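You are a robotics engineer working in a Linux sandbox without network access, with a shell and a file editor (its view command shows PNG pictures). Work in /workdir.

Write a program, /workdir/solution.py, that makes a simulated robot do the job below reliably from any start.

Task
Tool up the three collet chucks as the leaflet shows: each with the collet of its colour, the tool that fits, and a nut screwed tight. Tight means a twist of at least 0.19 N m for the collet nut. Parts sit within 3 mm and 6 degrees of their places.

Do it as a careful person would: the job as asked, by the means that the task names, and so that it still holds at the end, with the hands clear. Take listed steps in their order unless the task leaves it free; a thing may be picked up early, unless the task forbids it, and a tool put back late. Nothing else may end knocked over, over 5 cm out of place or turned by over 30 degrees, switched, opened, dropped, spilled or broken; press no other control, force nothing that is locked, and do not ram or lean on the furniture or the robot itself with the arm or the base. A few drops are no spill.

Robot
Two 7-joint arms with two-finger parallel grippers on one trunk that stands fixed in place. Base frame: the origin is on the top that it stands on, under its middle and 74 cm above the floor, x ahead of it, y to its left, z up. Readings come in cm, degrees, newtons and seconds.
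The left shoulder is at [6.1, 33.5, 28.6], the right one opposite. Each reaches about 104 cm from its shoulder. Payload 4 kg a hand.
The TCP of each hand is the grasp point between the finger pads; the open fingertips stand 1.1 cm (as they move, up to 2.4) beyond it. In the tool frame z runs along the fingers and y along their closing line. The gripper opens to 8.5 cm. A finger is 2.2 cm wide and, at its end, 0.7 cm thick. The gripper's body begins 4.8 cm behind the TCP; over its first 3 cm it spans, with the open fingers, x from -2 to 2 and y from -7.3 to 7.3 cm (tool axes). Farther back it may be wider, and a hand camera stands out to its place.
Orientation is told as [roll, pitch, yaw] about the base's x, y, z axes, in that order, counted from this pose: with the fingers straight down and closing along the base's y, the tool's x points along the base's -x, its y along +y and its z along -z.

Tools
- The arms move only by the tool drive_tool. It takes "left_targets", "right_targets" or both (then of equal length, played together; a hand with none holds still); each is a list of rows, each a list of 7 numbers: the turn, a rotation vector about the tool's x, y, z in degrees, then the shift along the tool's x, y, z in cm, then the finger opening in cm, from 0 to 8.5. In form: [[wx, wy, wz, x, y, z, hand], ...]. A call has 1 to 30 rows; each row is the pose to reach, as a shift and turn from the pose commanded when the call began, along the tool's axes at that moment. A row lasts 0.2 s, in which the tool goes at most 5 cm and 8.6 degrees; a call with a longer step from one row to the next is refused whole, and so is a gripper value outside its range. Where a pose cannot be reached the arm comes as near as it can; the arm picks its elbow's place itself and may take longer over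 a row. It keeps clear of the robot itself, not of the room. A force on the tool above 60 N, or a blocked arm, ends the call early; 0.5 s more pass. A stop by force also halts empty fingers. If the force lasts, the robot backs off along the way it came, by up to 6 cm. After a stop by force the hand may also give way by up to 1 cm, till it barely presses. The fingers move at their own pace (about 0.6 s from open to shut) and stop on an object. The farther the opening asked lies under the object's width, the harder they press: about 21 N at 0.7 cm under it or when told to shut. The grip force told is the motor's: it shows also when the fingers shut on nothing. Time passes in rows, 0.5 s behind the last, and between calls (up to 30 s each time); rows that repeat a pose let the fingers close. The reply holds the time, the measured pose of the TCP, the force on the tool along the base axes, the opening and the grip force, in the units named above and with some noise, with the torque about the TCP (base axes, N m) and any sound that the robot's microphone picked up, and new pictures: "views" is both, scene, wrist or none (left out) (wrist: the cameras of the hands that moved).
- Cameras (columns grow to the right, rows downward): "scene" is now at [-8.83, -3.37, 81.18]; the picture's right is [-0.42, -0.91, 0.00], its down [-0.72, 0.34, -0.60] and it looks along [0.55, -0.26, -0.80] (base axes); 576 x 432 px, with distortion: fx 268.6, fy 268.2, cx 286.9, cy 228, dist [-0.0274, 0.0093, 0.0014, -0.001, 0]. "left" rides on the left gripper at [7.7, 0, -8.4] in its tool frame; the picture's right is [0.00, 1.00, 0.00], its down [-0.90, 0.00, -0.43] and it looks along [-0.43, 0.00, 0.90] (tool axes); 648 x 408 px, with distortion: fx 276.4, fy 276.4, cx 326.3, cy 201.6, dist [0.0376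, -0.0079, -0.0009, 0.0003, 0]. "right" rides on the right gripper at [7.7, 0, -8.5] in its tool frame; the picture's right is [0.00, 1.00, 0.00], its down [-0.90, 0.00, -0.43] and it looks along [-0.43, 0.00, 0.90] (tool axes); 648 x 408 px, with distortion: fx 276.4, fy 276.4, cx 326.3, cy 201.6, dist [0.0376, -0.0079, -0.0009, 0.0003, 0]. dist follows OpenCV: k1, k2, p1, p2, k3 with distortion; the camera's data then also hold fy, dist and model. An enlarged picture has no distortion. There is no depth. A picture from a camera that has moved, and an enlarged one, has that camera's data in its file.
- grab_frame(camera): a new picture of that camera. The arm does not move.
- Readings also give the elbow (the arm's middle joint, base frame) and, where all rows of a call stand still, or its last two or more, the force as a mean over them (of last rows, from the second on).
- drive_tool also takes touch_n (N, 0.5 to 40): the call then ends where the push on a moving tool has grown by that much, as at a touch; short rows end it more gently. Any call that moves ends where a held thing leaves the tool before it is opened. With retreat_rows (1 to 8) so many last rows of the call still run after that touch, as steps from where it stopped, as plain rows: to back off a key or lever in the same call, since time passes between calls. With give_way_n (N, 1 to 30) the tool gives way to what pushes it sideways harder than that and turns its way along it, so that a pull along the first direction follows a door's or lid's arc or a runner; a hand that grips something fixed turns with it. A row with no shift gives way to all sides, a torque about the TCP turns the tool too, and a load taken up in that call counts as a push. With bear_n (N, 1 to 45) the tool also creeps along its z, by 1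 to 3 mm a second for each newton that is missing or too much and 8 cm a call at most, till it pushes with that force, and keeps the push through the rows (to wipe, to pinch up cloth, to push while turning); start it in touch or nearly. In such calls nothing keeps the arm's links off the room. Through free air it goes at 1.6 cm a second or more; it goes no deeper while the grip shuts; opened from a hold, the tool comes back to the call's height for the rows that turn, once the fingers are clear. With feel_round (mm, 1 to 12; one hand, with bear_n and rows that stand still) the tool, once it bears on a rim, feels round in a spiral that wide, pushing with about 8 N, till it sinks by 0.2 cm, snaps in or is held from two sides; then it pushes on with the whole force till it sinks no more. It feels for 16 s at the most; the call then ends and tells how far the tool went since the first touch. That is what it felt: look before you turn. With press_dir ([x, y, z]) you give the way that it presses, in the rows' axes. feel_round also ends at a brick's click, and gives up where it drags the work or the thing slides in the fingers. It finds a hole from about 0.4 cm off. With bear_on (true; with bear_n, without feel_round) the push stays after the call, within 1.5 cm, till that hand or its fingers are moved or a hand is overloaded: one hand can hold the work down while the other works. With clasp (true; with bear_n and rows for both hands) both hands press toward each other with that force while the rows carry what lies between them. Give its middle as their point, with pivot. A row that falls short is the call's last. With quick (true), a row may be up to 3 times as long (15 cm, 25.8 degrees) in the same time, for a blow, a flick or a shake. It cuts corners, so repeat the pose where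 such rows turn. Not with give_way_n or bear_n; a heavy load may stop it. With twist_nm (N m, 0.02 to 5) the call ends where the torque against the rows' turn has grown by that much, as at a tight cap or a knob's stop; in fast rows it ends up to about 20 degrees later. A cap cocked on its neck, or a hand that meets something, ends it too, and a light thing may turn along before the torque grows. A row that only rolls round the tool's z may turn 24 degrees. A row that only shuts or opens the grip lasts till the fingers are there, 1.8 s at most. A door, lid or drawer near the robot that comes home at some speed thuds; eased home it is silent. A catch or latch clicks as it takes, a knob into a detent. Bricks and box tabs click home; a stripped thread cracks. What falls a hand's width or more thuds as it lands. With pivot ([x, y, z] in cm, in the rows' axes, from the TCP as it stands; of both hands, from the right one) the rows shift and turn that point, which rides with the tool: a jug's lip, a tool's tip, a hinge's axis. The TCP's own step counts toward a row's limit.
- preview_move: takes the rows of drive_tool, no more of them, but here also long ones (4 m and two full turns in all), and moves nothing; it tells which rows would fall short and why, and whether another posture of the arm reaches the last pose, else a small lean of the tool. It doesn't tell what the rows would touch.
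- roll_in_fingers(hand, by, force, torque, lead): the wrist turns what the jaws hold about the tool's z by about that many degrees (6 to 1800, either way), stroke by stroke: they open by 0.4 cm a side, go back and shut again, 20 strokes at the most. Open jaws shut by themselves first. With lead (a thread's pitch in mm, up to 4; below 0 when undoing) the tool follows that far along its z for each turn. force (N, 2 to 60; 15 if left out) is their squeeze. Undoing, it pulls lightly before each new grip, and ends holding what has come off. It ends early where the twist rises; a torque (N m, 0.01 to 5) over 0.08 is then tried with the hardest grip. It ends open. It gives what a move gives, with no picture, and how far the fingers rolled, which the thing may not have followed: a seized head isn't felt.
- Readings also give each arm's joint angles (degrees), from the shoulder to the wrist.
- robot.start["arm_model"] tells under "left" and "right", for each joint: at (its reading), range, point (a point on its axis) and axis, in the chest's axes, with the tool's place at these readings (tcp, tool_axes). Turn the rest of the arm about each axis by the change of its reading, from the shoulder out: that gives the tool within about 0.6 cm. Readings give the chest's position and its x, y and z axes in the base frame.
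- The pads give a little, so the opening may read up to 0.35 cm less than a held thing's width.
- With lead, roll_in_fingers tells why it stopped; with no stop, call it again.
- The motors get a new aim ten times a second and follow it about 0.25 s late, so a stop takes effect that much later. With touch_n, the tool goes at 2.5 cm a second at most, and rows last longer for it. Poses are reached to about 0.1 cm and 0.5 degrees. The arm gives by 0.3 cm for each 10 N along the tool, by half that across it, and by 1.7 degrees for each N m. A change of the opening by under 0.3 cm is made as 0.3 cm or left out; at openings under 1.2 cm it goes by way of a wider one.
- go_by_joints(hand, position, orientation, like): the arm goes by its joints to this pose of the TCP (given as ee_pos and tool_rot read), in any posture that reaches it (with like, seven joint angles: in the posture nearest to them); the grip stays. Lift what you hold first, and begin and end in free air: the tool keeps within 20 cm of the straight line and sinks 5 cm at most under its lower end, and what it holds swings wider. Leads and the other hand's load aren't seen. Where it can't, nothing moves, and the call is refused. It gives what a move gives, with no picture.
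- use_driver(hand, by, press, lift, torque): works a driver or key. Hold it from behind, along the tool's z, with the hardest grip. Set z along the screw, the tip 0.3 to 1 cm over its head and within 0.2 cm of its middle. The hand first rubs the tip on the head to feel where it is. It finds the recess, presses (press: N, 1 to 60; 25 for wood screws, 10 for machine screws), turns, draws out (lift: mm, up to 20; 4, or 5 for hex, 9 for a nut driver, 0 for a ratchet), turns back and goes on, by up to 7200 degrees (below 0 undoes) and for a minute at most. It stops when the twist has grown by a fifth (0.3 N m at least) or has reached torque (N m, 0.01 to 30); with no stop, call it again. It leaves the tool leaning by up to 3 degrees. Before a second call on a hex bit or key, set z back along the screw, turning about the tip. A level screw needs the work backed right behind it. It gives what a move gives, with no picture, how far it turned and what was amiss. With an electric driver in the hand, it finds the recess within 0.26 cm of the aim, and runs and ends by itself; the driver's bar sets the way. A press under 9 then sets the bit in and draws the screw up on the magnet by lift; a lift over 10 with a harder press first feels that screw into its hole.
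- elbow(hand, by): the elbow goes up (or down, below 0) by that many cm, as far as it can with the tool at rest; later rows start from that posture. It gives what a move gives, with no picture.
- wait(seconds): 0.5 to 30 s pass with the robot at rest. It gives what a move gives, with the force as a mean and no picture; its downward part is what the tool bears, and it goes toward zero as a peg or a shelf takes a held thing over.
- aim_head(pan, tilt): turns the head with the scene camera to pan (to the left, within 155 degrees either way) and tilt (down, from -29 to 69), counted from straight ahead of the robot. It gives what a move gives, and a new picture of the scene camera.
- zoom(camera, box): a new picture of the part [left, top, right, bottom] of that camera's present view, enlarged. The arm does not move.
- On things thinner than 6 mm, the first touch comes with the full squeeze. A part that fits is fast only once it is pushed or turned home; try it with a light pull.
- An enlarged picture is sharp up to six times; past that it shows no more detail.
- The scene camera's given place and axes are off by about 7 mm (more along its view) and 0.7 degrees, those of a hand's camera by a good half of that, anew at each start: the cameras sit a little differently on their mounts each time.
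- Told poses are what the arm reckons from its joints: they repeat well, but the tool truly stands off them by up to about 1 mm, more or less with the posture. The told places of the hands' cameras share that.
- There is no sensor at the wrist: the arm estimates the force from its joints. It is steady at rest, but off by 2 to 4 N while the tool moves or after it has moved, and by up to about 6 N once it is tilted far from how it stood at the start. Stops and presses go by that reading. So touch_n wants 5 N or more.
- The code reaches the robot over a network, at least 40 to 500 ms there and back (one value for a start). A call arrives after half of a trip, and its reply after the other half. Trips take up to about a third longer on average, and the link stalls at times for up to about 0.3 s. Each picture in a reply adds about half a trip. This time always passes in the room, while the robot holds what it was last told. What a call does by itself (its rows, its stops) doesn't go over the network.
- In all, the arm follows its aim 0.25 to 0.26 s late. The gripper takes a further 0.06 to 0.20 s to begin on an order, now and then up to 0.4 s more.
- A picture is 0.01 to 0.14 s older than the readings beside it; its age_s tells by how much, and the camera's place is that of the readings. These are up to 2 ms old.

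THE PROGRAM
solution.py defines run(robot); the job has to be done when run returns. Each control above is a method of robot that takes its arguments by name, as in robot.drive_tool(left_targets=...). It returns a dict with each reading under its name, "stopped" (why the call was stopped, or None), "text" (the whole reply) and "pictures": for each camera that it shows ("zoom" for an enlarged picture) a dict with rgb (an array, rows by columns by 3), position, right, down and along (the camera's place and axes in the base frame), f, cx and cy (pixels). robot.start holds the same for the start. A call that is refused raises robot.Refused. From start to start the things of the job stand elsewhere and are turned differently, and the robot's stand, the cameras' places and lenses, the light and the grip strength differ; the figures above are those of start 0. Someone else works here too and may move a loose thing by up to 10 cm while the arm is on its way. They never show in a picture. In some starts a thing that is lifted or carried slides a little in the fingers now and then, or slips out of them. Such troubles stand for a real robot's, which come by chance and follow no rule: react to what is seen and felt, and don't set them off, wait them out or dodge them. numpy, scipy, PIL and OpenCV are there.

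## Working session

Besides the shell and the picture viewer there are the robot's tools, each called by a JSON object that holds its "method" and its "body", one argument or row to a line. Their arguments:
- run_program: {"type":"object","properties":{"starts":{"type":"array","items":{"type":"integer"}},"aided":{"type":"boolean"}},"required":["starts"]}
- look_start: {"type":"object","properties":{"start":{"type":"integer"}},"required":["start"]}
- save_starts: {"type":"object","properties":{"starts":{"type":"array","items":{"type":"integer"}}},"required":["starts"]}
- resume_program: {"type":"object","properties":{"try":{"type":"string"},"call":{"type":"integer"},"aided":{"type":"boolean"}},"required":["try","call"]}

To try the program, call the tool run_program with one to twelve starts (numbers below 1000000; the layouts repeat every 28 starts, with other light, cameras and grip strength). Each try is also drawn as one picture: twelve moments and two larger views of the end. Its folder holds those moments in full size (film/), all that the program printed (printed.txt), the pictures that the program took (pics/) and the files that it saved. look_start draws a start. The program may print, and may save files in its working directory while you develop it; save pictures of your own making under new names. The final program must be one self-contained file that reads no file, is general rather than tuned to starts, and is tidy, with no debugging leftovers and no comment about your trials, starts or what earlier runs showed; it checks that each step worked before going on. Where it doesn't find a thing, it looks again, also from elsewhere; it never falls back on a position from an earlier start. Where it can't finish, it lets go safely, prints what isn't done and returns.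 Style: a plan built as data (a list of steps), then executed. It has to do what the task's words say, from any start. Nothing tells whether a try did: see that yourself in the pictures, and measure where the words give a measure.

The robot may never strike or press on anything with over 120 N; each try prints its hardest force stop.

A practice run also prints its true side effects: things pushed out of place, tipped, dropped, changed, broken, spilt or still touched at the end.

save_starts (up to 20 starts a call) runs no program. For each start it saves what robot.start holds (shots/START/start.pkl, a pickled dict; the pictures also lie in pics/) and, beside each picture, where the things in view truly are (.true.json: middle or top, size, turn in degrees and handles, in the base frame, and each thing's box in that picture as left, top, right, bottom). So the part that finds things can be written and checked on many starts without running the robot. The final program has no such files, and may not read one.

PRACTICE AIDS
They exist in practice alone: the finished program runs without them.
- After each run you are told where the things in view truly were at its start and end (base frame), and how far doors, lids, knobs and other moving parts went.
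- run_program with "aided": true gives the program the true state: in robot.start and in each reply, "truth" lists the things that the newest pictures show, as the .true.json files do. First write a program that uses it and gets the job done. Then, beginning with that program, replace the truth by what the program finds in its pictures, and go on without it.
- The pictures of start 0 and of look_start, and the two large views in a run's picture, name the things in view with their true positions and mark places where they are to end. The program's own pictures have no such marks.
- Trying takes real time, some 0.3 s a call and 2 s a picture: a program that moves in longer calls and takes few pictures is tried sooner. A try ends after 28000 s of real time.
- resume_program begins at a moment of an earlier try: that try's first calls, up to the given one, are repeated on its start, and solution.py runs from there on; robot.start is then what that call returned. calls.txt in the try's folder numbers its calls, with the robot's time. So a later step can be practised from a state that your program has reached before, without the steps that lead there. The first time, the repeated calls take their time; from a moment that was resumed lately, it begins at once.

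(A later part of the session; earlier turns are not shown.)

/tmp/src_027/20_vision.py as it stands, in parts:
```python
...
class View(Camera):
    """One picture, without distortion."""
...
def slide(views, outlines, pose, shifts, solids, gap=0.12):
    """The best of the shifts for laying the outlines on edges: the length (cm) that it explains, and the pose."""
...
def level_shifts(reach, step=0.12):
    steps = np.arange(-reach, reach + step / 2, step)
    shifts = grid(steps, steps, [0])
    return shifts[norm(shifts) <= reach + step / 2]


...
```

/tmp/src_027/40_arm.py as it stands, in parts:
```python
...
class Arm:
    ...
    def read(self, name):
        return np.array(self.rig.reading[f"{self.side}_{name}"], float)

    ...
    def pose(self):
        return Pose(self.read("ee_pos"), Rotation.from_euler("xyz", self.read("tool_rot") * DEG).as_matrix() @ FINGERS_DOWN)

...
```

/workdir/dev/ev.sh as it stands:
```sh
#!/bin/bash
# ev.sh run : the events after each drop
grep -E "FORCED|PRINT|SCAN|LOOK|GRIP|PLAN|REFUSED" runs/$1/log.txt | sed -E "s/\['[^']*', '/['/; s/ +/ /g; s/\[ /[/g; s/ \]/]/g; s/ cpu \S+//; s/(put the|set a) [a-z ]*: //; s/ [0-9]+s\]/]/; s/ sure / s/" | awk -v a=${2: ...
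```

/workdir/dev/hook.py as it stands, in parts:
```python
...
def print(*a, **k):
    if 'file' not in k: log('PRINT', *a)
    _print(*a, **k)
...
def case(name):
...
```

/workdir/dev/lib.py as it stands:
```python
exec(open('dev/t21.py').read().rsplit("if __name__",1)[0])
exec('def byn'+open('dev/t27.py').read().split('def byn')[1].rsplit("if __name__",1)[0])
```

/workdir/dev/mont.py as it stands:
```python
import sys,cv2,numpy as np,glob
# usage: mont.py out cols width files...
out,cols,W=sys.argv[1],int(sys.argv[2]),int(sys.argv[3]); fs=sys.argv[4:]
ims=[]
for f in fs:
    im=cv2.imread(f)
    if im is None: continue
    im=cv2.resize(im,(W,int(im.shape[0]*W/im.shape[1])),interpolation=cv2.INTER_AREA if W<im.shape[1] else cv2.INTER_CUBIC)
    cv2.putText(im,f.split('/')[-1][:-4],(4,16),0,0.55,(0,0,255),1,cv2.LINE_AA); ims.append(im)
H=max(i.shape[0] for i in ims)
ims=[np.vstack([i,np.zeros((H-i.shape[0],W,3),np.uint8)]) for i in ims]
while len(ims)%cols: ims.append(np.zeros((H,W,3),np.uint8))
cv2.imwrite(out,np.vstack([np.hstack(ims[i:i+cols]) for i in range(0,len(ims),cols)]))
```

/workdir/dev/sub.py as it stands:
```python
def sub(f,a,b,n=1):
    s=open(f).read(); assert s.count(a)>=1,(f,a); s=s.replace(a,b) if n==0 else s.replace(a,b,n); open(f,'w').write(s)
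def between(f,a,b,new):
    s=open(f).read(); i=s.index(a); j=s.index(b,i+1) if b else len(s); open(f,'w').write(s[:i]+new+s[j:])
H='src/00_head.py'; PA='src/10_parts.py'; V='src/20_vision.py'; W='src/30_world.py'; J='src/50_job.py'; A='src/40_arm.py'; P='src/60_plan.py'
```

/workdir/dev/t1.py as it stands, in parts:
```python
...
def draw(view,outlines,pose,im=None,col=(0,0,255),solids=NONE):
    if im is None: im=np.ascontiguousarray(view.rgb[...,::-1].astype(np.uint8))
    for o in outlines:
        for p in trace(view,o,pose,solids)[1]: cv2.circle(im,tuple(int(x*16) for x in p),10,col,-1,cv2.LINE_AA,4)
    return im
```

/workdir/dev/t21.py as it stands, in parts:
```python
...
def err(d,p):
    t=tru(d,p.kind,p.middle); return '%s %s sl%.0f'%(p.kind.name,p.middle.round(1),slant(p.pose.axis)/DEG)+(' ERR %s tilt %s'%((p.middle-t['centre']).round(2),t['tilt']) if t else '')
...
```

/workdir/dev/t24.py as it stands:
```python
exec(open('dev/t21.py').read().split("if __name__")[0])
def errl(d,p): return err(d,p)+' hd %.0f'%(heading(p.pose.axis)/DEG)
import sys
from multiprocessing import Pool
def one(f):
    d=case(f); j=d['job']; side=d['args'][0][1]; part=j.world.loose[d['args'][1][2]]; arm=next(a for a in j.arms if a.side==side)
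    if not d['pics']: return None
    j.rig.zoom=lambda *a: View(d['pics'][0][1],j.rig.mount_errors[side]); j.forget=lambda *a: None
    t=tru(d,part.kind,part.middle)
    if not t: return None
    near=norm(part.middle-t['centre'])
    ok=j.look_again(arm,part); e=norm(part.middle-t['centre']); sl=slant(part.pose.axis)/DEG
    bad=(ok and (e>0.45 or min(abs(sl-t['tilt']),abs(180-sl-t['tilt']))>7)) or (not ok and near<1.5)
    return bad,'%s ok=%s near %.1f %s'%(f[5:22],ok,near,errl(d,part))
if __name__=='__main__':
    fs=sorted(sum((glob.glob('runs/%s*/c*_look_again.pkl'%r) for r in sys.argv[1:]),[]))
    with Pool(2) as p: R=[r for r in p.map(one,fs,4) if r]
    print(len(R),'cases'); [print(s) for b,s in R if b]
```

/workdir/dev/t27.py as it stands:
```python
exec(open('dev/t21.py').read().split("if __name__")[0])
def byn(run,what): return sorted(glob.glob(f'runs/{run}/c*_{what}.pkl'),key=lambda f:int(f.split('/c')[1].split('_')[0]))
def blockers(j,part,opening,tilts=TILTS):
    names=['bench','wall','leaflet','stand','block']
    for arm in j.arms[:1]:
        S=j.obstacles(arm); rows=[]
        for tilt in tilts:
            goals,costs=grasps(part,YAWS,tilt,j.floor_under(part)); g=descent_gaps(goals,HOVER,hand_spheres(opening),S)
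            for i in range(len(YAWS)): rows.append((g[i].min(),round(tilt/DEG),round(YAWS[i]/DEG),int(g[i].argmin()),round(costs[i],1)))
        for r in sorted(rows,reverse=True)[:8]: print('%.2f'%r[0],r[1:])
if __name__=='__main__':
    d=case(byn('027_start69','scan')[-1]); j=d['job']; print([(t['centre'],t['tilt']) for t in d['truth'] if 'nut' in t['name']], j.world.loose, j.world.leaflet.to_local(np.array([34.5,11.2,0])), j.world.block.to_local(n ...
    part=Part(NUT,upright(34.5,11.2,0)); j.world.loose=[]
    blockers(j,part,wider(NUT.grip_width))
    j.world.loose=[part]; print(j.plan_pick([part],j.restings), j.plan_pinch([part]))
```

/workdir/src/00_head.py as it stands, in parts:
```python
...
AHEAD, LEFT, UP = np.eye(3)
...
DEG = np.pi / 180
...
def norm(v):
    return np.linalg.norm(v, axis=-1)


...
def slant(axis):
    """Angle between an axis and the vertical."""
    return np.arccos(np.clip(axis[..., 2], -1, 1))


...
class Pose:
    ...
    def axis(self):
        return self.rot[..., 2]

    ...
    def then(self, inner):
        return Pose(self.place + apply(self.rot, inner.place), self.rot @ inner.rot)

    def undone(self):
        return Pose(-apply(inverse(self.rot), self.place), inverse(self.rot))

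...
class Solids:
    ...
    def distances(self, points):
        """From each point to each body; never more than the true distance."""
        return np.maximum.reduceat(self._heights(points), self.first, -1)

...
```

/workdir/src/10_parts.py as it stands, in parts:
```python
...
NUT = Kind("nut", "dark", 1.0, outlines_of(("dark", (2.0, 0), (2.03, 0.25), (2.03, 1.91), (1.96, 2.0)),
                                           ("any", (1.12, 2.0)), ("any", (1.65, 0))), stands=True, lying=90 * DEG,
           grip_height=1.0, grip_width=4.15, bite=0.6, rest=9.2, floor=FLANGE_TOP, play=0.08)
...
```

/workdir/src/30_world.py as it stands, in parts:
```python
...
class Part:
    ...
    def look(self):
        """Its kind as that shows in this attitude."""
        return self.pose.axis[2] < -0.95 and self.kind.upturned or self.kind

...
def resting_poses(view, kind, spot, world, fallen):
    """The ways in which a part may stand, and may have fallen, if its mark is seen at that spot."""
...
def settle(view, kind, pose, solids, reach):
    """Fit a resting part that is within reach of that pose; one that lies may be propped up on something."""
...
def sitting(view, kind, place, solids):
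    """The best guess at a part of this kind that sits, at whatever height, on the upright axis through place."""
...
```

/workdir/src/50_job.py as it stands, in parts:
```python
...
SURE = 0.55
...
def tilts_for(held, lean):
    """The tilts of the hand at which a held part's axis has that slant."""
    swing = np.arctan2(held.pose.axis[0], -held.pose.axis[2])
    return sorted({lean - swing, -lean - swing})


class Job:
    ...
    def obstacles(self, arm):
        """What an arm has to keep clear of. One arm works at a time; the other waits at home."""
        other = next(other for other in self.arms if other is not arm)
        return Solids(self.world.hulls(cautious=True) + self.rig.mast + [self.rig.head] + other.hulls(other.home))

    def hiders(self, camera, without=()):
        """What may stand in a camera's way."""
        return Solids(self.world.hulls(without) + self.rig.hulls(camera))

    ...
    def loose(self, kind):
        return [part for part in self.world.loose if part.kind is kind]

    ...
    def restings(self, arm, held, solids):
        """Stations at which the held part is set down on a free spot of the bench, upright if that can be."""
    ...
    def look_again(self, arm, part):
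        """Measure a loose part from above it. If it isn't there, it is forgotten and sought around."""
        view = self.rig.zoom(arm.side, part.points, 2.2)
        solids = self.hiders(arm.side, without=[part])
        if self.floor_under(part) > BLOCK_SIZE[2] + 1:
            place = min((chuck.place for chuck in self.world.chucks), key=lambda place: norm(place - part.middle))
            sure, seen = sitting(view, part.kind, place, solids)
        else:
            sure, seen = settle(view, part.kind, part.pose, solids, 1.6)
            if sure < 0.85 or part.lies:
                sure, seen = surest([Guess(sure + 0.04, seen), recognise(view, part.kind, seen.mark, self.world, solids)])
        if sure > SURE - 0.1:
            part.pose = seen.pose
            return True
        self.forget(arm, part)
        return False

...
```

```bash
cd /workdir; sed -n '/^\[24 /,/^\[30 /p' runs/029_start71/log.txt | cut -c1-190 | head -24; grep -h "no clear way" runs/02[67]*/log.txt | wc -l; grep -B1 "no clear way" runs/027_start{67,79,71}/log.txt | cut -c1-170 | head -30
```

```text
[24 1147s]    drive l [18.25, -10.23, 2.53] [-3.0, -12.3, 56.8] w 4.08 F [1.1, -0.9, 0.7] T 0.02 q [81 45  0 99 15 44 31] 
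[24 1147s] GRIP True nut [18.79 -9.4   1.48] sl163.9 ERR [-0.11  0.1  -0.02] tilt 163 sure 0.56 [-0.61  0.09  0.22]
[25 1151s]    drive l [18.22, -10.18, 9.37] [-2.9, -12.4, 56.7] w 4.08 F [-0.7, -0.4, -2.9] T -0.26 q [81 38  0 96 14 54 34] 
[25 1151s]   INHAND collet nut true-believed [-0.12 -0.17 -0.05] dz 0.08 tilt 163 vs 164
[25 1151s]   GL l [0. 0. 7.] [-0.03  0.05 -0.16] [ 0.14  0.03 -0.08]
[26 1156s]    drive l [18.24, -10.18, 2.5] [-2.9, -12.4, 56.7] w 4.08 F [-1.0, 0.2, -1.6] T -0.05 q [81 45  0 99 15 44 31] ["stopped in row 20 (left hand): the force on the tool changed by a
[26 1156s]   INHAND collet nut true-believed [-0.02 -0.21 -0.04] dz 0.05 tilt 163 vs 164
[27 1157s]    drive l [18.24, -10.18, 2.5] [-2.9, -12.4, 56.7] w 5.67 F [-0.9, 0.0, -2.1] T -0.05 q [81 45  0 99 15 44 31] 
[28 1160s]    drive l [18.21, -10.22, 7.48] [-2.9, -12.4, 56.7] w 5.67 F [-0.9, 0.8, -1.9] T -0.31 q [80 40 -1 97 14 51 32] 
[28 1160s]   GL l [0. 0. 5.] [-0.03 -0.04 -0.02] [0. 0. 0.]
[28 1160s] PLAN nut [18.72 -9.4   1.45] sl163.8 ERR [-0.18  0.1  -0.05] tilt 163 left ROUGH 5.0 cost 7.4 tilt 14 cpu 0.6
[29 1162s]    drive l [18.21, -10.21, 7.46] [-2.9, -12.4, 56.7] w 4.99 F [-0.9, 0.8, -1.9] T -0.31 q [80 40 -1 97 14 51 32] 
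[30 1163s]    go_by l [18.23, -10.23, 9.64] [0.0, -14.1, 61.7] w 4.97 F [-1.4, 0.5, -1.3] T -0.2 q [80 40  0 92 10 60 32] 
4
runs/027_start67/log.txt-[119 224s]    drive l [-1.85, -16.92, 7.71] [0.2, -0.3, 60.1] w 4.07 F [0.8, -0.5, 0.4] T 0.09 q [ 82  45 -28  91  26  51   0] 
runs/027_start67/log.txt:[119 224s] PRINT put the yellow collet into the yellow chuck: no clear way for the left arm
--
runs/027_start79/log.txt-[216 398s]   GL l [0. 0. 7.] [ 0.02  0.05 -0.04] [0. 0. 0.]
runs/027_start79/log.txt:[216 398s] PRINT put the red collet into the red chuck: no clear way for the left arm
--
runs/027_start79/log.txt-[229 442s]   GL l [0. 0. 7.] [ 0.02  0.05 -0.02] [0. 0. 0.]
runs/027_start79/log.txt:[229 442s] PRINT put the red collet into the red chuck: no clear way for the left arm
--
runs/027_start71/log.txt-[749 1700s] PLAN nut [19.39 -9.41  1.  ] sl0.0 ERR [ 0.49  0.09 -0.5 ] tilt 163 left  cost 7.5 tilt 14 cpu 0.7
runs/027_start71/log.txt:[749 1700s] PRINT set a nut on the green chuck: no clear way for the right arm
```

```bash
cd /workdir; cat > dev/t30.py <<'E'
exec(open('dev/lib.py').read())
d=case(glob.glob('runs/029_start71/c02*_grip.pkl')[0]); j=d['job']; arm=j.arms[1]
part=j.world.loose[0]; print(part.pose.axis)
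arm.held=Part(NUT,arm.pose.undone().then(part.pose)); j.world.loose=[]; print(arm.held.pose.axis,arm.held.pose.place)
S=j.obstacles(arm); o=j.restings(arm,arm.held,S); print([(s.cost.round(1),s.goal.place.round(0)) for s in o])
cells=j.world.cells(3,margin=-10).reshape(-1,3); print(cells.min(0),cells.max(0))
E
python3 dev/t30.py; for r in 67:119 79:216 79:229 71:749; do sed -n "/^\[$(( ${r#*:} - 4 )) /,/^\[$(( ${r#*:} + 2 )) /p" runs/027_start${r%:*}/log.txt | grep -vE "GL|INHAND" | cut -c1-150; echo; done
```

```text
[ 0.19  0.2  -0.96]
[-0.06 -0.    1.  ] [-0.69  0.03  0.17]
[]
[ -2. -47.   0.] [61. 61.  5.]
[115 213s]    go_by l [-1.91, -16.99, 6.58] [-0.1, 0.2, 60.1] w 3.38 F [1.2, -0.8, -0.4] T 0.19 q [ 82  46 -28  92  26  48   0] 
[115 213s] AT cost 2.4 cpu 0.0
[116 217s]    drive l [-1.82, -16.95, 2.92] [0.1, -0.1, 60.1] w 3.38 F [-0.4, -1.3, 4.6] T 0.08 q [ 83  49 -26  93  28  44  -2] 
[117 219s]    drive l [-1.81, -16.92, 2.91] [0.2, -0.3, 60.1] w 4.98 F [-0.5, -0.9, 0.4] T 0.09 q [ 83  50 -26  93  28  45  -2] 
[118 222s]    drive l [-1.85, -16.92, 7.71] [0.2, -0.3, 60.1] w 4.98 F [0.7, -0.3, 0.3] T 0.1 q [ 82  45 -28  91  26  51   0] 
[118 222s] PLAN yellow collet [ -1.94 -16.98   1.45] sl83.7 ERR [-0.14  0.12  0.35] tilt 83 left  cost 5.4 tilt 38 cpu 1.4
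[119 224s]    drive l [-1.85, -16.92, 7.71] [0.2, -0.3, 60.1] w 4.07 F [0.8, -0.5, 0.4] T 0.09 q [ 82  45 -28  91  26  51   0] 
[119 224s] PRINT put the yellow collet into the yellow chuck: no clear way for the left arm
[119 224s] PLAN yellow collet [ -1.94 -16.98   1.45] sl83.7 ERR [-0.14  0.12  0.35] tilt 83 right  cost 5.6 tilt 38 cpu 1.2
[120 237s]    go_by l [6.94, -7.98, 9.77] [-0.5, -13.6, 103.0] w 4.07 F [-0.5, -1.5, -0.4] T -0.08 q [ 86  38  -2  97  -1  59 -10] 
[121 242s]    go_by l [25.99, -6.52, 27.2] [0.1, 0.2, -165.2] w 4.07 F [0.1, -0.5, -0.2] T 0.0 q [ 63  20   0  88   0  71 -78] 

[212 388s]    drive l [4.54, -17.53, 9.78] [0.4, 6.9, 108.3] w 4.12 F [0.3, -1.3, 0.8] T -0.01 q [ 93  36   1  99   3  39 -23] 
[213 393s]    drive l [4.48, -17.47, 2.93] [0.4, 6.9, 108.3] w 4.12 F [-0.4, -1.8, 0.8] T -0.07 q [ 94  43   1 102   3  29 -24] 
[215 394s]    drive l [4.47, -17.47, 2.93] [0.4, 6.9, 108.3] w 2.38 F [-0.4, -1.9, 0.9] T -0.09 q [ 94  43   1 102   3  29 -24] 
[215 394s] GRIP True red collet [  4.26 -16.81   1.14] sl83.1 ERR [-0.04 -0.11  0.04] tilt 82 sure 1.00 [-2.61 -0.    1.69]
[216 398s]    drive l [4.49, -17.42, 9.89] [0.4, 6.9, 108.3] w 2.38 F [0.1, -0.6, -0.4] T -0.22 q [ 93  36   0  99   3  39 -23] 
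[216 398s] PRINT put the red collet into the red chuck: no clear way for the left arm
[217 408s]    go_by l [3.51, -17.45, 6.96] [-0.1, 7.9, 45.1] w 2.38 F [0.2, -2.0, -1.6] T -0.01 q [88 39 -2 99 -7 36 51] 
[217 408s] AT cost 1.6 cpu 0.0
[218 412s]    drive l [3.54, -17.54, 3.02] [0.3, 8.3, 45.2] w 2.38 F [-0.9, -2.6, -0.1] T -0.06 q [ 87  44  -3 100  -7  31  52] 

[225 432s]    drive l [3.43, -17.69, 10.08] [0.0, 0.8, -135.1] w 4.03 F [0.0, -1.6, -0.4] T -0.02 q [  94   40    2   90   -1   51 -137] 
[226 437s]    drive l [3.36, -17.67, 2.96] [0.0, 1.3, -135.0] w 4.03 F [-0.5, -1.6, 0.1] T 0.12 q [  95   46    2   92   -1   42 -137] 
[228 438s]    drive l [3.36, -17.67, 2.97] [0.0, 1.3, -135.0] w 2.38 F [-0.6, -1.5, 0.2] T 0.11 q [  95   46    2   92   -1   42 -137] 
[228 438s] GRIP True red collet [  4.01 -17.04   1.26] sl82.8 ERR [-0.09 -0.04  0.16] tilt 83 sure 0.85 [ 2.44 -0.    1.98]
[229 442s]    drive l [3.38, -17.62, 9.95] [0.0, 1.3, -135.0] w 2.38 F [0.2, -1.0, -1.3] T -0.12 q [  94   40    2   90    0   52 -138] 
[229 442s] PRINT put the red collet into the red chuck: no clear way for the left arm
[230 452s]    go_by l [3.52, -16.47, 6.87] [0.0, 0.5, 135.0] w 2.38 F [0.1, -1.8, 0.5] T -0.14 q [ 92  41  -2  95   2  44 -50] 
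[230 452s] AT cost 2.3 cpu 0.0
[231 456s]    drive l [3.34, -16.41, 2.99] [0.0, 0.5, 135.0] w 2.38 F [0.4, -0.8, 0.0] T -0.14 q [ 93  45   0  96   1  38 -49] 

[745 1692s]    go_by r [31.57, -30.89, 36.68] [-0.1, 0.2, 179.8] w 8.53 F [-1.0, -0.6, -1.1] T 0.07 q [  6  -8   1 103   0  85  -5] 
[746 1695s]    go_by r [9.66, -12.66, 31.97] [16.3, -11.0, -74.6] w 8.53 F [0.1, 0.2, -0.3] T -0.04 q [ 27 -17 -57 113   5  80  23] 
[747 1698s]    go_by r [-6.21, -23.76, 22.86] [-5.6, -44.2, 38.5] w 8.53 F [1.3, -1.2, -0.5] T -0.1 q [  49  -27 -114  124    9   74   52] 
[748 1700s]    go_by r [-18.02, -15.5, 23.69] [-0.1, -20.0, 45.1] w 8.53 F [0.6, -1.1, -0.5] T 0.08 q [  29  -18 -117  113    4   63   77] 
[748 1700s] AT cost 1.7 cpu 2.7
[749 1700s] SCAN right ['nut [19.39 -9.41  1.  ] sl0.0 ERR [ 0.49  0.09 -0.5 ] tilt 163'] missing [] cpu 0.2
[749 1700s] PLAN nut [19.39 -9.41  1.  ] sl0.0 ERR [ 0.49  0.09 -0.5 ] tilt 163 left  cost 7.5 tilt 14 cpu 0.7
[749 1700s] PRINT set a nut on the green chuck: no clear way for the right arm
[749 1700s] PLAN nut [19.39 -9.41  1.  ] sl0.0 ERR [ 0.49  0.09 -0.5 ] tilt 163 left  cost 7.5 tilt 14 cpu 0.7
[750 1706s]    go_by r [-6.13, -23.76, 22.87] [-5.6, -44.1, 38.6] w 8.53 F [-0.5, 0.6, -0.7] T -0.05 q [  49  -27 -113  124    9   74   53] 
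[751 1709s]    go_by r [-22.34, -4.87, 52.59] [42.0, -30.3, 12.8] w 8.53 F [0.4, -1.4, -0.7] T 0.07 q [ 44 -38 -69  79   0  77  84] 
```

```bash
cd /workdir; cat > /tmp/e.py <<'E'
exec(open('dev/sub.py').read())
between(J,'    def restings(self','            cell, yaw, tilt = grid','''    def free_spots(self, arm, solids):
        """Places on the bench with room around them, in easy reach and not beside the robot."""
        cells = self.world.cells(3, margin=-10).reshape(-1, 3)
        room = np.minimum(solids.distances(cells + UP)[:, 1:].min(1), 12)
        far = np.abs(norm(cells - arm.chain.shoulder) - 58) + 0.6 * norm(cells - self.world.block.place)
        return cells[np.argsort(far + 2 * np.maximum(20 - cells[:, 0], 0) - 4 * room)[[0, 2, 8]]]

    def restings(self, arm, held, solids):
        """Stations at which the held part is set down on a free spot: upright, or lying, or else as it is held."""
        kind, cells = held.kind, self.free_spots(arm, solids)
        width = arm.width if arm.held else kind.grip_width
        leans = [0] * kind.stands + [kind.lying] if abs(held.pose.axis[1]) < 0.1 else []
        for tilts in [tilts_for(held, lean) for lean in leans] + [[0]] * bool(arm.held):
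''')
E
python3 /tmp/e.py; cat > dev/t31.py <<'E'
exec(open('dev/lib.py').read())
by={}
for r in sorted(glob.glob('runs/02[167]*'))+sorted(glob.glob('runs/01[56]*')):
    s=int(r.split('start')[1])%28; f=byn(r[5:],'look_again')
    if f and s not in by: by[s]=f[0]
for s in sorted(by):
    try: j=case(by[s])['job']
    except Exception as e: print(s,'x',e); continue
    o=[]
    for arm in j.arms:
        S=j.obstacles(arm); c=j.free_spots(arm,S); o.append('%s room %.0f d %.0f'%(c[0,:2].round(0),S.distances(c+UP)[0,1:].min(),norm(c[0]-arm.chain.shoulder)))
    print(s,j.world.block.place[:2].round(0),o)
E
python3 dev/t31.py
```

```text
0 [ 58. -10.] ['[ 43. -27.] room 12 d 47', '[49.  3.] room 8 d 60']
1 [ 58. -10.] ['[ 47. -31.] room 12 d 50', '[ 44. -28.] room 12 d 78']
3 [ 58. -10.] ['[ 55. -27.] room 13 d 57', '[ 40. -27.] room 12 d 75']
4 [ 58. -10.] ['[ 55. -26.] room 12 d 57', '[49.  4.] room 8 d 59']
5 [ 58. -10.] ['[ 50. -31.] room 11 d 53', '[45.  5.] room 9 d 56']
7 [ 48. -10.] ['[ 54. -26.] room 12 d 57', '[ 42. -26.] room 12 d 75']
8 [ 58. -10.] ['[35.  9.] room 13 d 59', '[47.  3.] room 8 d 59']
9 [ 58. -10.] ['[ 56. -26.] room 12 d 58', '[ 50. -26.] room 12 d 79']
10 [ 58. -10.] ['[ 56. -27.] room 13 d 58', '[35.  9.] room 13 d 48']
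11 [20. -8.] ['[ 55. -38.] room 12 d 57', '[34. -5.] room 7 d 56']
12 [ 58. -10.] ['[ 56. -32.] room 11 d 58', '[47.  1.] room 7 d 60']
13 [30. 23.] ['[ 54. -15.] room 11 d 59', '[ 24. -15.] room 12 d 59']
14 [ 58. -10.] ['[ 56. -29.] room 12 d 58', '[41.  7.] room 11 d 52']
15 [20.  7.] ['[34.  4.] room 8 d 55', '[ 37. -20.] room 12 d 68']
16 [ 48. -10.] ['[ 56. -30.] room 12 d 58', '[54.  6.] room 10 d 62']
17 [ 58. -10.] ['[ 56. -28.] room 13 d 58', '[ 38. -27.] room 12 d 75']
18 [ 58. -10.] ['[ 56. -26.] room 12 d 58', '[44.  4.] room 9 d 56']
19 [ 48. -10.] ['[ 56. -29.] room 15 d 58', '[ 48. -26.] room 12 d 78']
20 [42. 10.] ['[46. -2.] room 8 d 58', '[55. 28.] room 12 d 57']
21 [ 58. -10.] ['[ 55. -26.] room 12 d 57', '[ 52. -26.] room 12 d 80']
22 [ 58. -10.] ['[ 55. -30.] room 9 d 57', '[49.  6.] room 9 d 59']
23 [20.  2.] ['[ 55. -35.] room 12 d 57', '[55. 34.] room 13 d 57']
24 [ 58. -10.] ['[26. 13.] room 12 d 58', '[50.  7.] room 10 d 59']
25 [42. 10.] ['[30. 28.] room 14 d 72', '[42. 28.] room 14 d 46']
26 [ 58. -10.] ['[ 59. -32.] room 10 d 60', '[44.  4.] room 8 d 56']
27 [ 58. -10.] ['[ 50. -32.] room 12 d 53', '[50.  1.] room 7 d 62']
```

```bash
cd /workdir; sed -i 's/np.maximum(20 - cells\[:, 0\], 0) - 4 \* room/np.maximum(20 - cells[:, 0], 0) - 5 * room/' src/50_job.py; W=140 dev/ev.sh 027_start76 370 600 | grep -v "SCAN.*\[\] missing" | head -30; ls runs/027_start76/o{39,40,46}* | tr '\n' ' '
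```

```text
[376] SCAN scene ['nut [54.46 28.54 2.03] sl89.7 ERR [0.16 -0.06 -0.07] tilt 90'] missing []
[376] PLAN nut [54.46 28.54 2.03] sl89.7 ERR [0.16 -0.06 -0.07] tilt 90 left cost 3.0 tilt 30
[379] LOOK True nut [54.39 28.63 2.11] sl89.9 ERR [0.09 0.03 0.01] tilt 90 s1.03
[383] GRIP True nut [54.39 28.63 2.11] sl89.9 ERR [-0.01 0.03 0.01] tilt 90 s0.90 [0.83 -0. 2.13]
[403] PRINT the nut is not seated in the red chuck
[403] PLAN nut [32.51 10.24 10.64] sl0.4 ERR [-0.19 -0.06 0.34] tilt 3 right cost 2.6 tilt 0
[407] LOOK False nut [32.51 10.24 10.64] sl0.4 ERR [-0.19 -0.06 0.34] tilt 3 s0.31
[463] PLAN nut [32.5 10.25 10.65] sl0.4 ERR [-0.2 -0.05 0.35] tilt 3 right cost 2.7 tilt 0
[467] LOOK False nut [32.5 10.25 10.65] sl0.4 ERR [-0.2 -0.05 0.35] tilt 3 s0.00
[523] PLAN nut [32.49 10.25 10.65] sl0.4 ERR [-0.21 -0.05 0.35] tilt 3 left cost 2.7 tilt 0
[527] LOOK False nut [32.49 10.25 10.65] sl0.4 ERR [-0.21 -0.05 0.35] tilt 3 s0.00
[584] PLAN nut [32.49 10.25 10.65] sl0.3 ERR [-0.21 -0.05 0.35] tilt 3 right cost 2.6 tilt 0
[587] LOOK True nut [32.58 10.17 10.12] sl0.2 ERR [-0.12 -0.13 -0.18] tilt 3 s0.68
[591] GRIP True nut [32.58 10.17 10.12] sl0.2 ERR [-0.12 -0.13 -0.18] tilt 3 s0.34 [-0.04 0. 2.61]
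runs/027_start76/o392_held.jpg runs/027_start76/o395_held.jpg runs/027_start76/o399_insp.jpg runs/027_start76/o403_insp.jpg runs/027_start76/o407_look.jpg runs/027_start76/o409_insp.jpg runs/027_start76/o463_insp.jpg runs/027_start76/o467_look.jpg runs/027_start76/o469_insp.jpg 
```

```bash
cd /workdir; python3 dev/mont.py /tmp/m.png 3 420 runs/027_start76/o{392_held,395_held,399_insp,403_insp,407_look,467_look}.jpg; sed -n '/^\[384 /,/^\[404 /p' runs/027_start76/log.txt | grep -vE "GL " | cut -c1-170
```

```text
[384 1010s]    drive l [54.17, 27.87, 10.55] [0.1, 30.1, -105.0] w 4.21 F [-0.5, 1.5, -2.1] T -0.11 q [  26   40    3   97   36   53 -124] 
[384 1010s]   INHAND collet nut true-believed [-0.05 -0.07  0.  ] dz -0.03 tilt 90 vs 90
[385 1011s]    go_by l [54.15, 27.81, 15.58] [0.1, 30.1, -105.0] w 4.21 F [-0.3, 0.4, -2.3] T -0.05 q [  26   36    2   95   34   60 -119] 
[385 1011s]   INHAND collet nut true-believed [-0.1  -0.04  0.01] dz -0.06 tilt 90 vs 90
[386 1020s]    go_by l [31.83, 8.75, 28.94] [-0.1, -59.6, 60.2] w 4.21 F [0.2, 1.9, -2.7] T -0.06 q [ 74  34  -2  92  39 102  34] 
[386 1020s]   INHAND collet nut true-believed [-0.05  0.04 -0.03] dz 0.05 tilt 1 vs 0
[387 1022s]    go_by l [31.78, 8.75, 17.91] [-0.3, -59.8, 60.0] w 4.21 F [0.0, 0.9, -2.4] T -0.01 q [75 45 -1 97 38 89 25] 
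[387 1022s]   INHAND collet nut true-believed [0.01 0.01 0.03] dz -0.02 tilt 0 vs 0
[387 1022s] AT cost 3.8 cpu 0.1
[388 1022s] CHUCK left red [32.46 10.07  6.77]
[389 1022s] CHUCK scene red [32.56 10.04  6.77]
[389 1022s] HELD nut [32.57 10.03 17.12] sl0.4 ERR [ 0.07  0.03 -0.08] tilt 0 in hand [ 0.79 -0.04  2.21] [-0.86 -0.   -0.51] sure 0.75
[390 1026s]    drive l [31.84, 8.8, 16.02] [-0.3, -59.7, 60.0] w 4.21 F [-1.3, 1.2, -2.6] T -0.14 q [74 47 -1 98 38 87 23] 
[390 1026s]   INHAND collet nut true-believed [ 0.09  0.08 -0.11] dz -0.02 tilt 0 vs 0
[391 1026s] CHUCK left red [32.53 10.15  6.77]
[392 1026s] CHUCK scene red [32.54 10.03  6.77]
[392 1026s] HELD nut [32.65 10.06 15.18] sl0.5 ERR [ 0.15  0.06 -0.02] tilt 0 in hand [ 0.83 -0.05  2.23] [-0.86 -0.01 -0.51] sure 0.75
[393 1028s]    drive l [31.73, 8.8, 16.01] [-0.3, -59.7, 60.0] w 4.21 F [-1.1, 0.6, -1.7] T -0.06 q [75 47 -1 98 38 87 23] 
[393 1028s]   INHAND collet nut true-believed [ 0.04  0.09 -0.12] dz 0.03 tilt 0 vs 0
[394 1028s] CHUCK left red [32.52 10.12  6.77]
[395 1028s] CHUCK scene red [32.54 10.03  6.77]
[395 1028s] HELD nut [32.55 10.07 15.17] sl0.5 ERR [ 0.15  0.07 -0.03] tilt 0 in hand [ 0.83 -0.06  2.23] [-0.86 -0.01 -0.51] sure 0.73
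[396 1035s]    drive l [31.78, 8.78, 11.17] [-0.8, -59.7, 60.5] w 4.07 F [0.8, 1.0, -1.0] T 0.03 q [75 53 -1 98 39 82 20] ["stopped in row 28 (left hand): the force on th
[396 1035s]   INHAND collet nut true-believed [-0.17  0.13  0.16] dz 0.07 tilt 1 vs 0
[397 1036s]    drive l [31.69, 8.79, 11.17] [-0.8, -59.7, 60.5] w 5.72 F [0.5, 1.4, -1.7] T -0.06 q [75 53 -1 98 39 82 19] 
[398 1039s]    drive l [31.73, 8.81, 16.17] [-0.8, -59.7, 60.5] w 5.72 F [-0.7, 2.1, -1.3] T -0.3 q [74 47 -2 98 38 87 23] 
[399 1039s] CHUCK left red [32.53 10.14  6.77]
[399 1039s] INSPECT left red nut [32.54 10.12 10.46] sl0.2 ERR [-0.16 -0.18  0.16] tilt 3 sure 0.71
[400 1041s]    go_by l [31.75, 8.85, 27.24] [-0.9, -59.6, 60.5] w 5.72 F [1.0, 2.5, -1.7] T -0.21 q [74 36 -2 94 39 99 32] 
[401 1049s]    go_by l [54.17, 27.74, 15.52] [0.2, 29.9, -104.9] w 5.72 F [-0.7, -1.0, -1.7] T -0.14 q [  27   36    4   95   32   59 -118] 
[402 1057s]    go_by l [39.77, 30.69, 68.1] [-11.7, 25.6, 150.6] w 5.72 F [0.9, 2.9, 0.0] T -0.2 q [  1   0  -3  38   0 114  23] 
[403 1057s] CHUCK scene red [32.56 10.03  6.77]
[403 1057s] INSPECT scene red nut [32.51 10.24 10.64] sl0.4 ERR [-0.19 -0.06  0.34] tilt 3 sure 0.95
[403 1057s] PRINT set a nut on the red chuck: the nut is not seated in the red chuck
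[403 1057s] PLAN nut [32.51 10.24 10.64] sl0.4 ERR [-0.19 -0.06  0.34] tilt 3 right  cost 2.6 tilt 0 cpu 1.2
[404 1062s]    go_by r [32.49, 10.24, 19.23] [-0.1, 0.2, 165.2] w 5.72 F [-0.7, -0.4, 1.8] T -0.18 q [ 58  32  -1  84   1  64 -74] 
```

View /tmp/m.png

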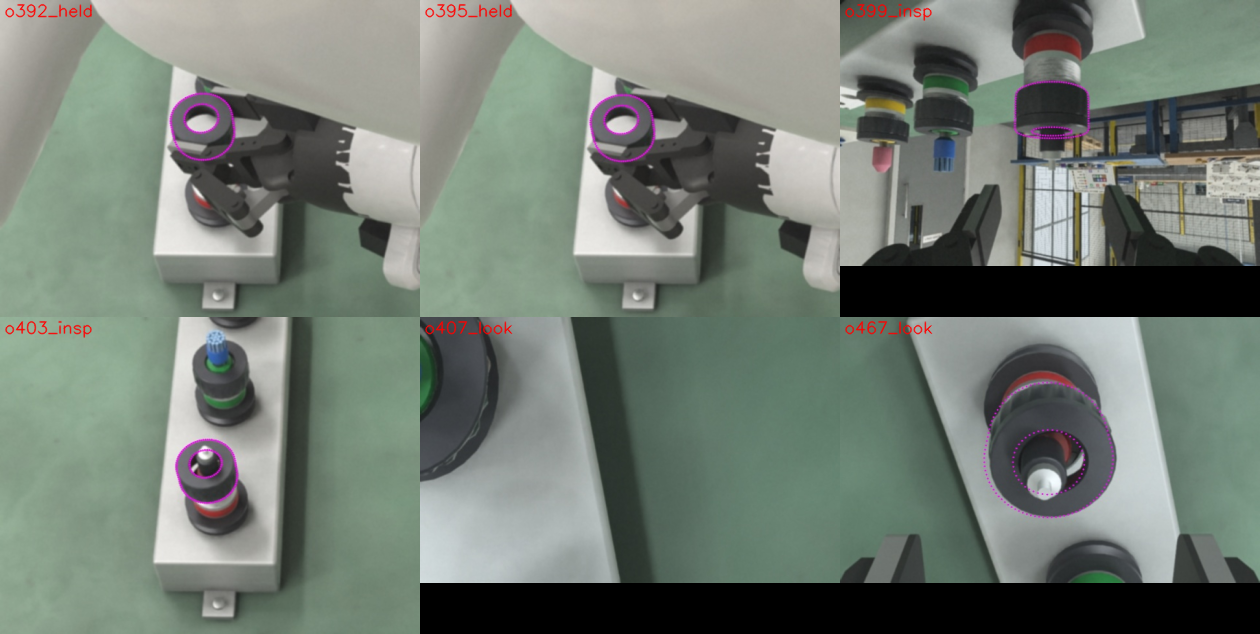

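```bash
cd /workdir; cat > /tmp/e.py <<'E'
exec(open('dev/sub.py').read())
sub(J,'''            sure, seen = sitting(view, part.kind, place, solids)
        else:
''','''            sure, seen = sitting(view, part.kind, place, solids)
            if sure < SURE:  # It may be perched on a rim, beside the axis.
                sure, seen = settle(view, part.kind, part.pose, solids, 0.5)
        else:
''')
E
python3 /tmp/e.py; python3 dev/t24.py 027_start76 026 021 2>&1 | cut -c1-150 | tail -12; awk 'length>120{print FILENAME": "FNR": "length}' src/*.py
```

```text
302 cases
021_start21/c284_ ok=True near 0.3 edge finder [24.  -7.1  3.9] sl0 ERR [-0.25 -0.02  0.  ] tilt 8 hd 0
021_start24/c290_ ok=True near 0.1 nut [ 69.7 -29.9   1.6] sl169 ERR [-0.13 -0.27  0.62] tilt 180 hd 76
027_start76/c164_ ok=True near 0.2 grinding point [48.6 -5.   0.5] sl82 ERR [ 0.01 -0.1  -0.28] tilt 91 hd 179
027_start76/c404_ ok=False near 0.4 nut [32.5 10.2 10.6] sl0 ERR [-0.19 -0.06  0.34] tilt 3 hd 69
src/30_world.py: 243: 122
src/30_world.py: 250: 124
src/40_arm.py: 61: 127
src/40_arm.py: 189: 126
src/40_arm.py: 196: 124
src/40_arm.py: 343: 122
src/50_job.py: 310: 126
src/50_job.py: 405: 122
src/50_job.py: 420: 122
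```

```bash
cd /workdir; cat > dev/t32.py <<'E'
exec(open('dev/lib.py').read())
out=[]
for c in sys.argv[1:]:
    d=case(glob.glob('runs/'+c+'_look_again.pkl')[0]); j=d['job']; side=d['args'][0][1]; part=j.world.loose[d['args'][1][2]]
    v=View(d['pics'][0][1],j.rig.mount_errors[side]); S=j.hiders(side,without=[part])
    g=settle(v,part.kind,part.pose,S,1.6); print(c,'settle %.2f'%g.sure,err(d,g.part))
    poses=[*resting_poses(v,part.kind,g.part.mark,j.world,True)]
    sl=[slide([v],Part(part.kind,p).look.outlines,p,level_shifts(part.kind.radius,0.2),S,gap=0.2) for p in poses]
    for s,p in sorted(sl,key=lambda x:-x[0])[:5]:
        h=settle(v,part.kind,p,S,0.25); print('   slide %.1f sl%.0f -> %.2f'%(s,slant(p.axis)/DEG,h.sure),err(d,h.part))
    out.append('/tmp/l%d.png'%len(out)); cv2.imwrite(out[-1],draw(v,g.part.look.outlines,g.part.pose,solids=S))
os.system('python3 dev/mont.py /tmp/m.png 2 600 '+' '.join(out))
E
python3 dev/t32.py 021_start24/c290 027_start76/c404
```

```text
021_start24/c290 settle 0.41 nut [ 69.8 -29.5   1. ] sl0 ERR [-0.03  0.1   0.  ] tilt 180
   slide 12.0 sl160 -> 0.46 nut [ 69.8 -29.7   1.3] sl167 ERR [-0.04 -0.09  0.35] tilt 180
   slide 11.9 sl160 -> 0.70 nut [ 69.7 -29.9   1.6] sl169 ERR [-0.13 -0.27  0.62] tilt 180
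   slide 11.8 sl160 -> 0.59 nut [ 69.8 -29.7   1.4] sl162 ERR [-0.04 -0.09  0.43] tilt 180
   slide 11.7 sl160 -> 0.44 nut [ 69.8 -29.7   1.4] sl165 ERR [-0.05 -0.09  0.36] tilt 180
   slide 11.6 sl160 -> 0.53 nut [ 69.6 -29.7   1.5] sl163 ERR [-0.2  -0.13  0.52] tilt 180
027_start76/c404 settle 0.38 nut [32.8 10.2 10.6] sl0 ERR [ 0.11 -0.12  0.34] tilt 3
   slide 6.5 sl160 -> 0.18 nut [30.5 11.   6.6] sl158 ERR [-2.16  0.72 -3.69] tilt 3
   slide 6.2 sl160 -> 0.16 nut [30.6 10.2  6.6] sl159 ERR [-2.13 -0.06 -3.73] tilt 3
   slide 6.1 sl180 -> 0.27 nut [30.5 10.3  6. ] sl180 ERR [-2.23 -0.02 -4.3 ] tilt 3
   slide 6.0 sl160 -> 0.20 nut [30.6 10.1  6.6] sl162 ERR [-2.08 -0.22 -3.72] tilt 3
   slide 6.0 sl160 -> 0.21 nut [30.6 10.1  6.6] sl160 ERR [-2.07 -0.22 -3.69] tilt 3
```

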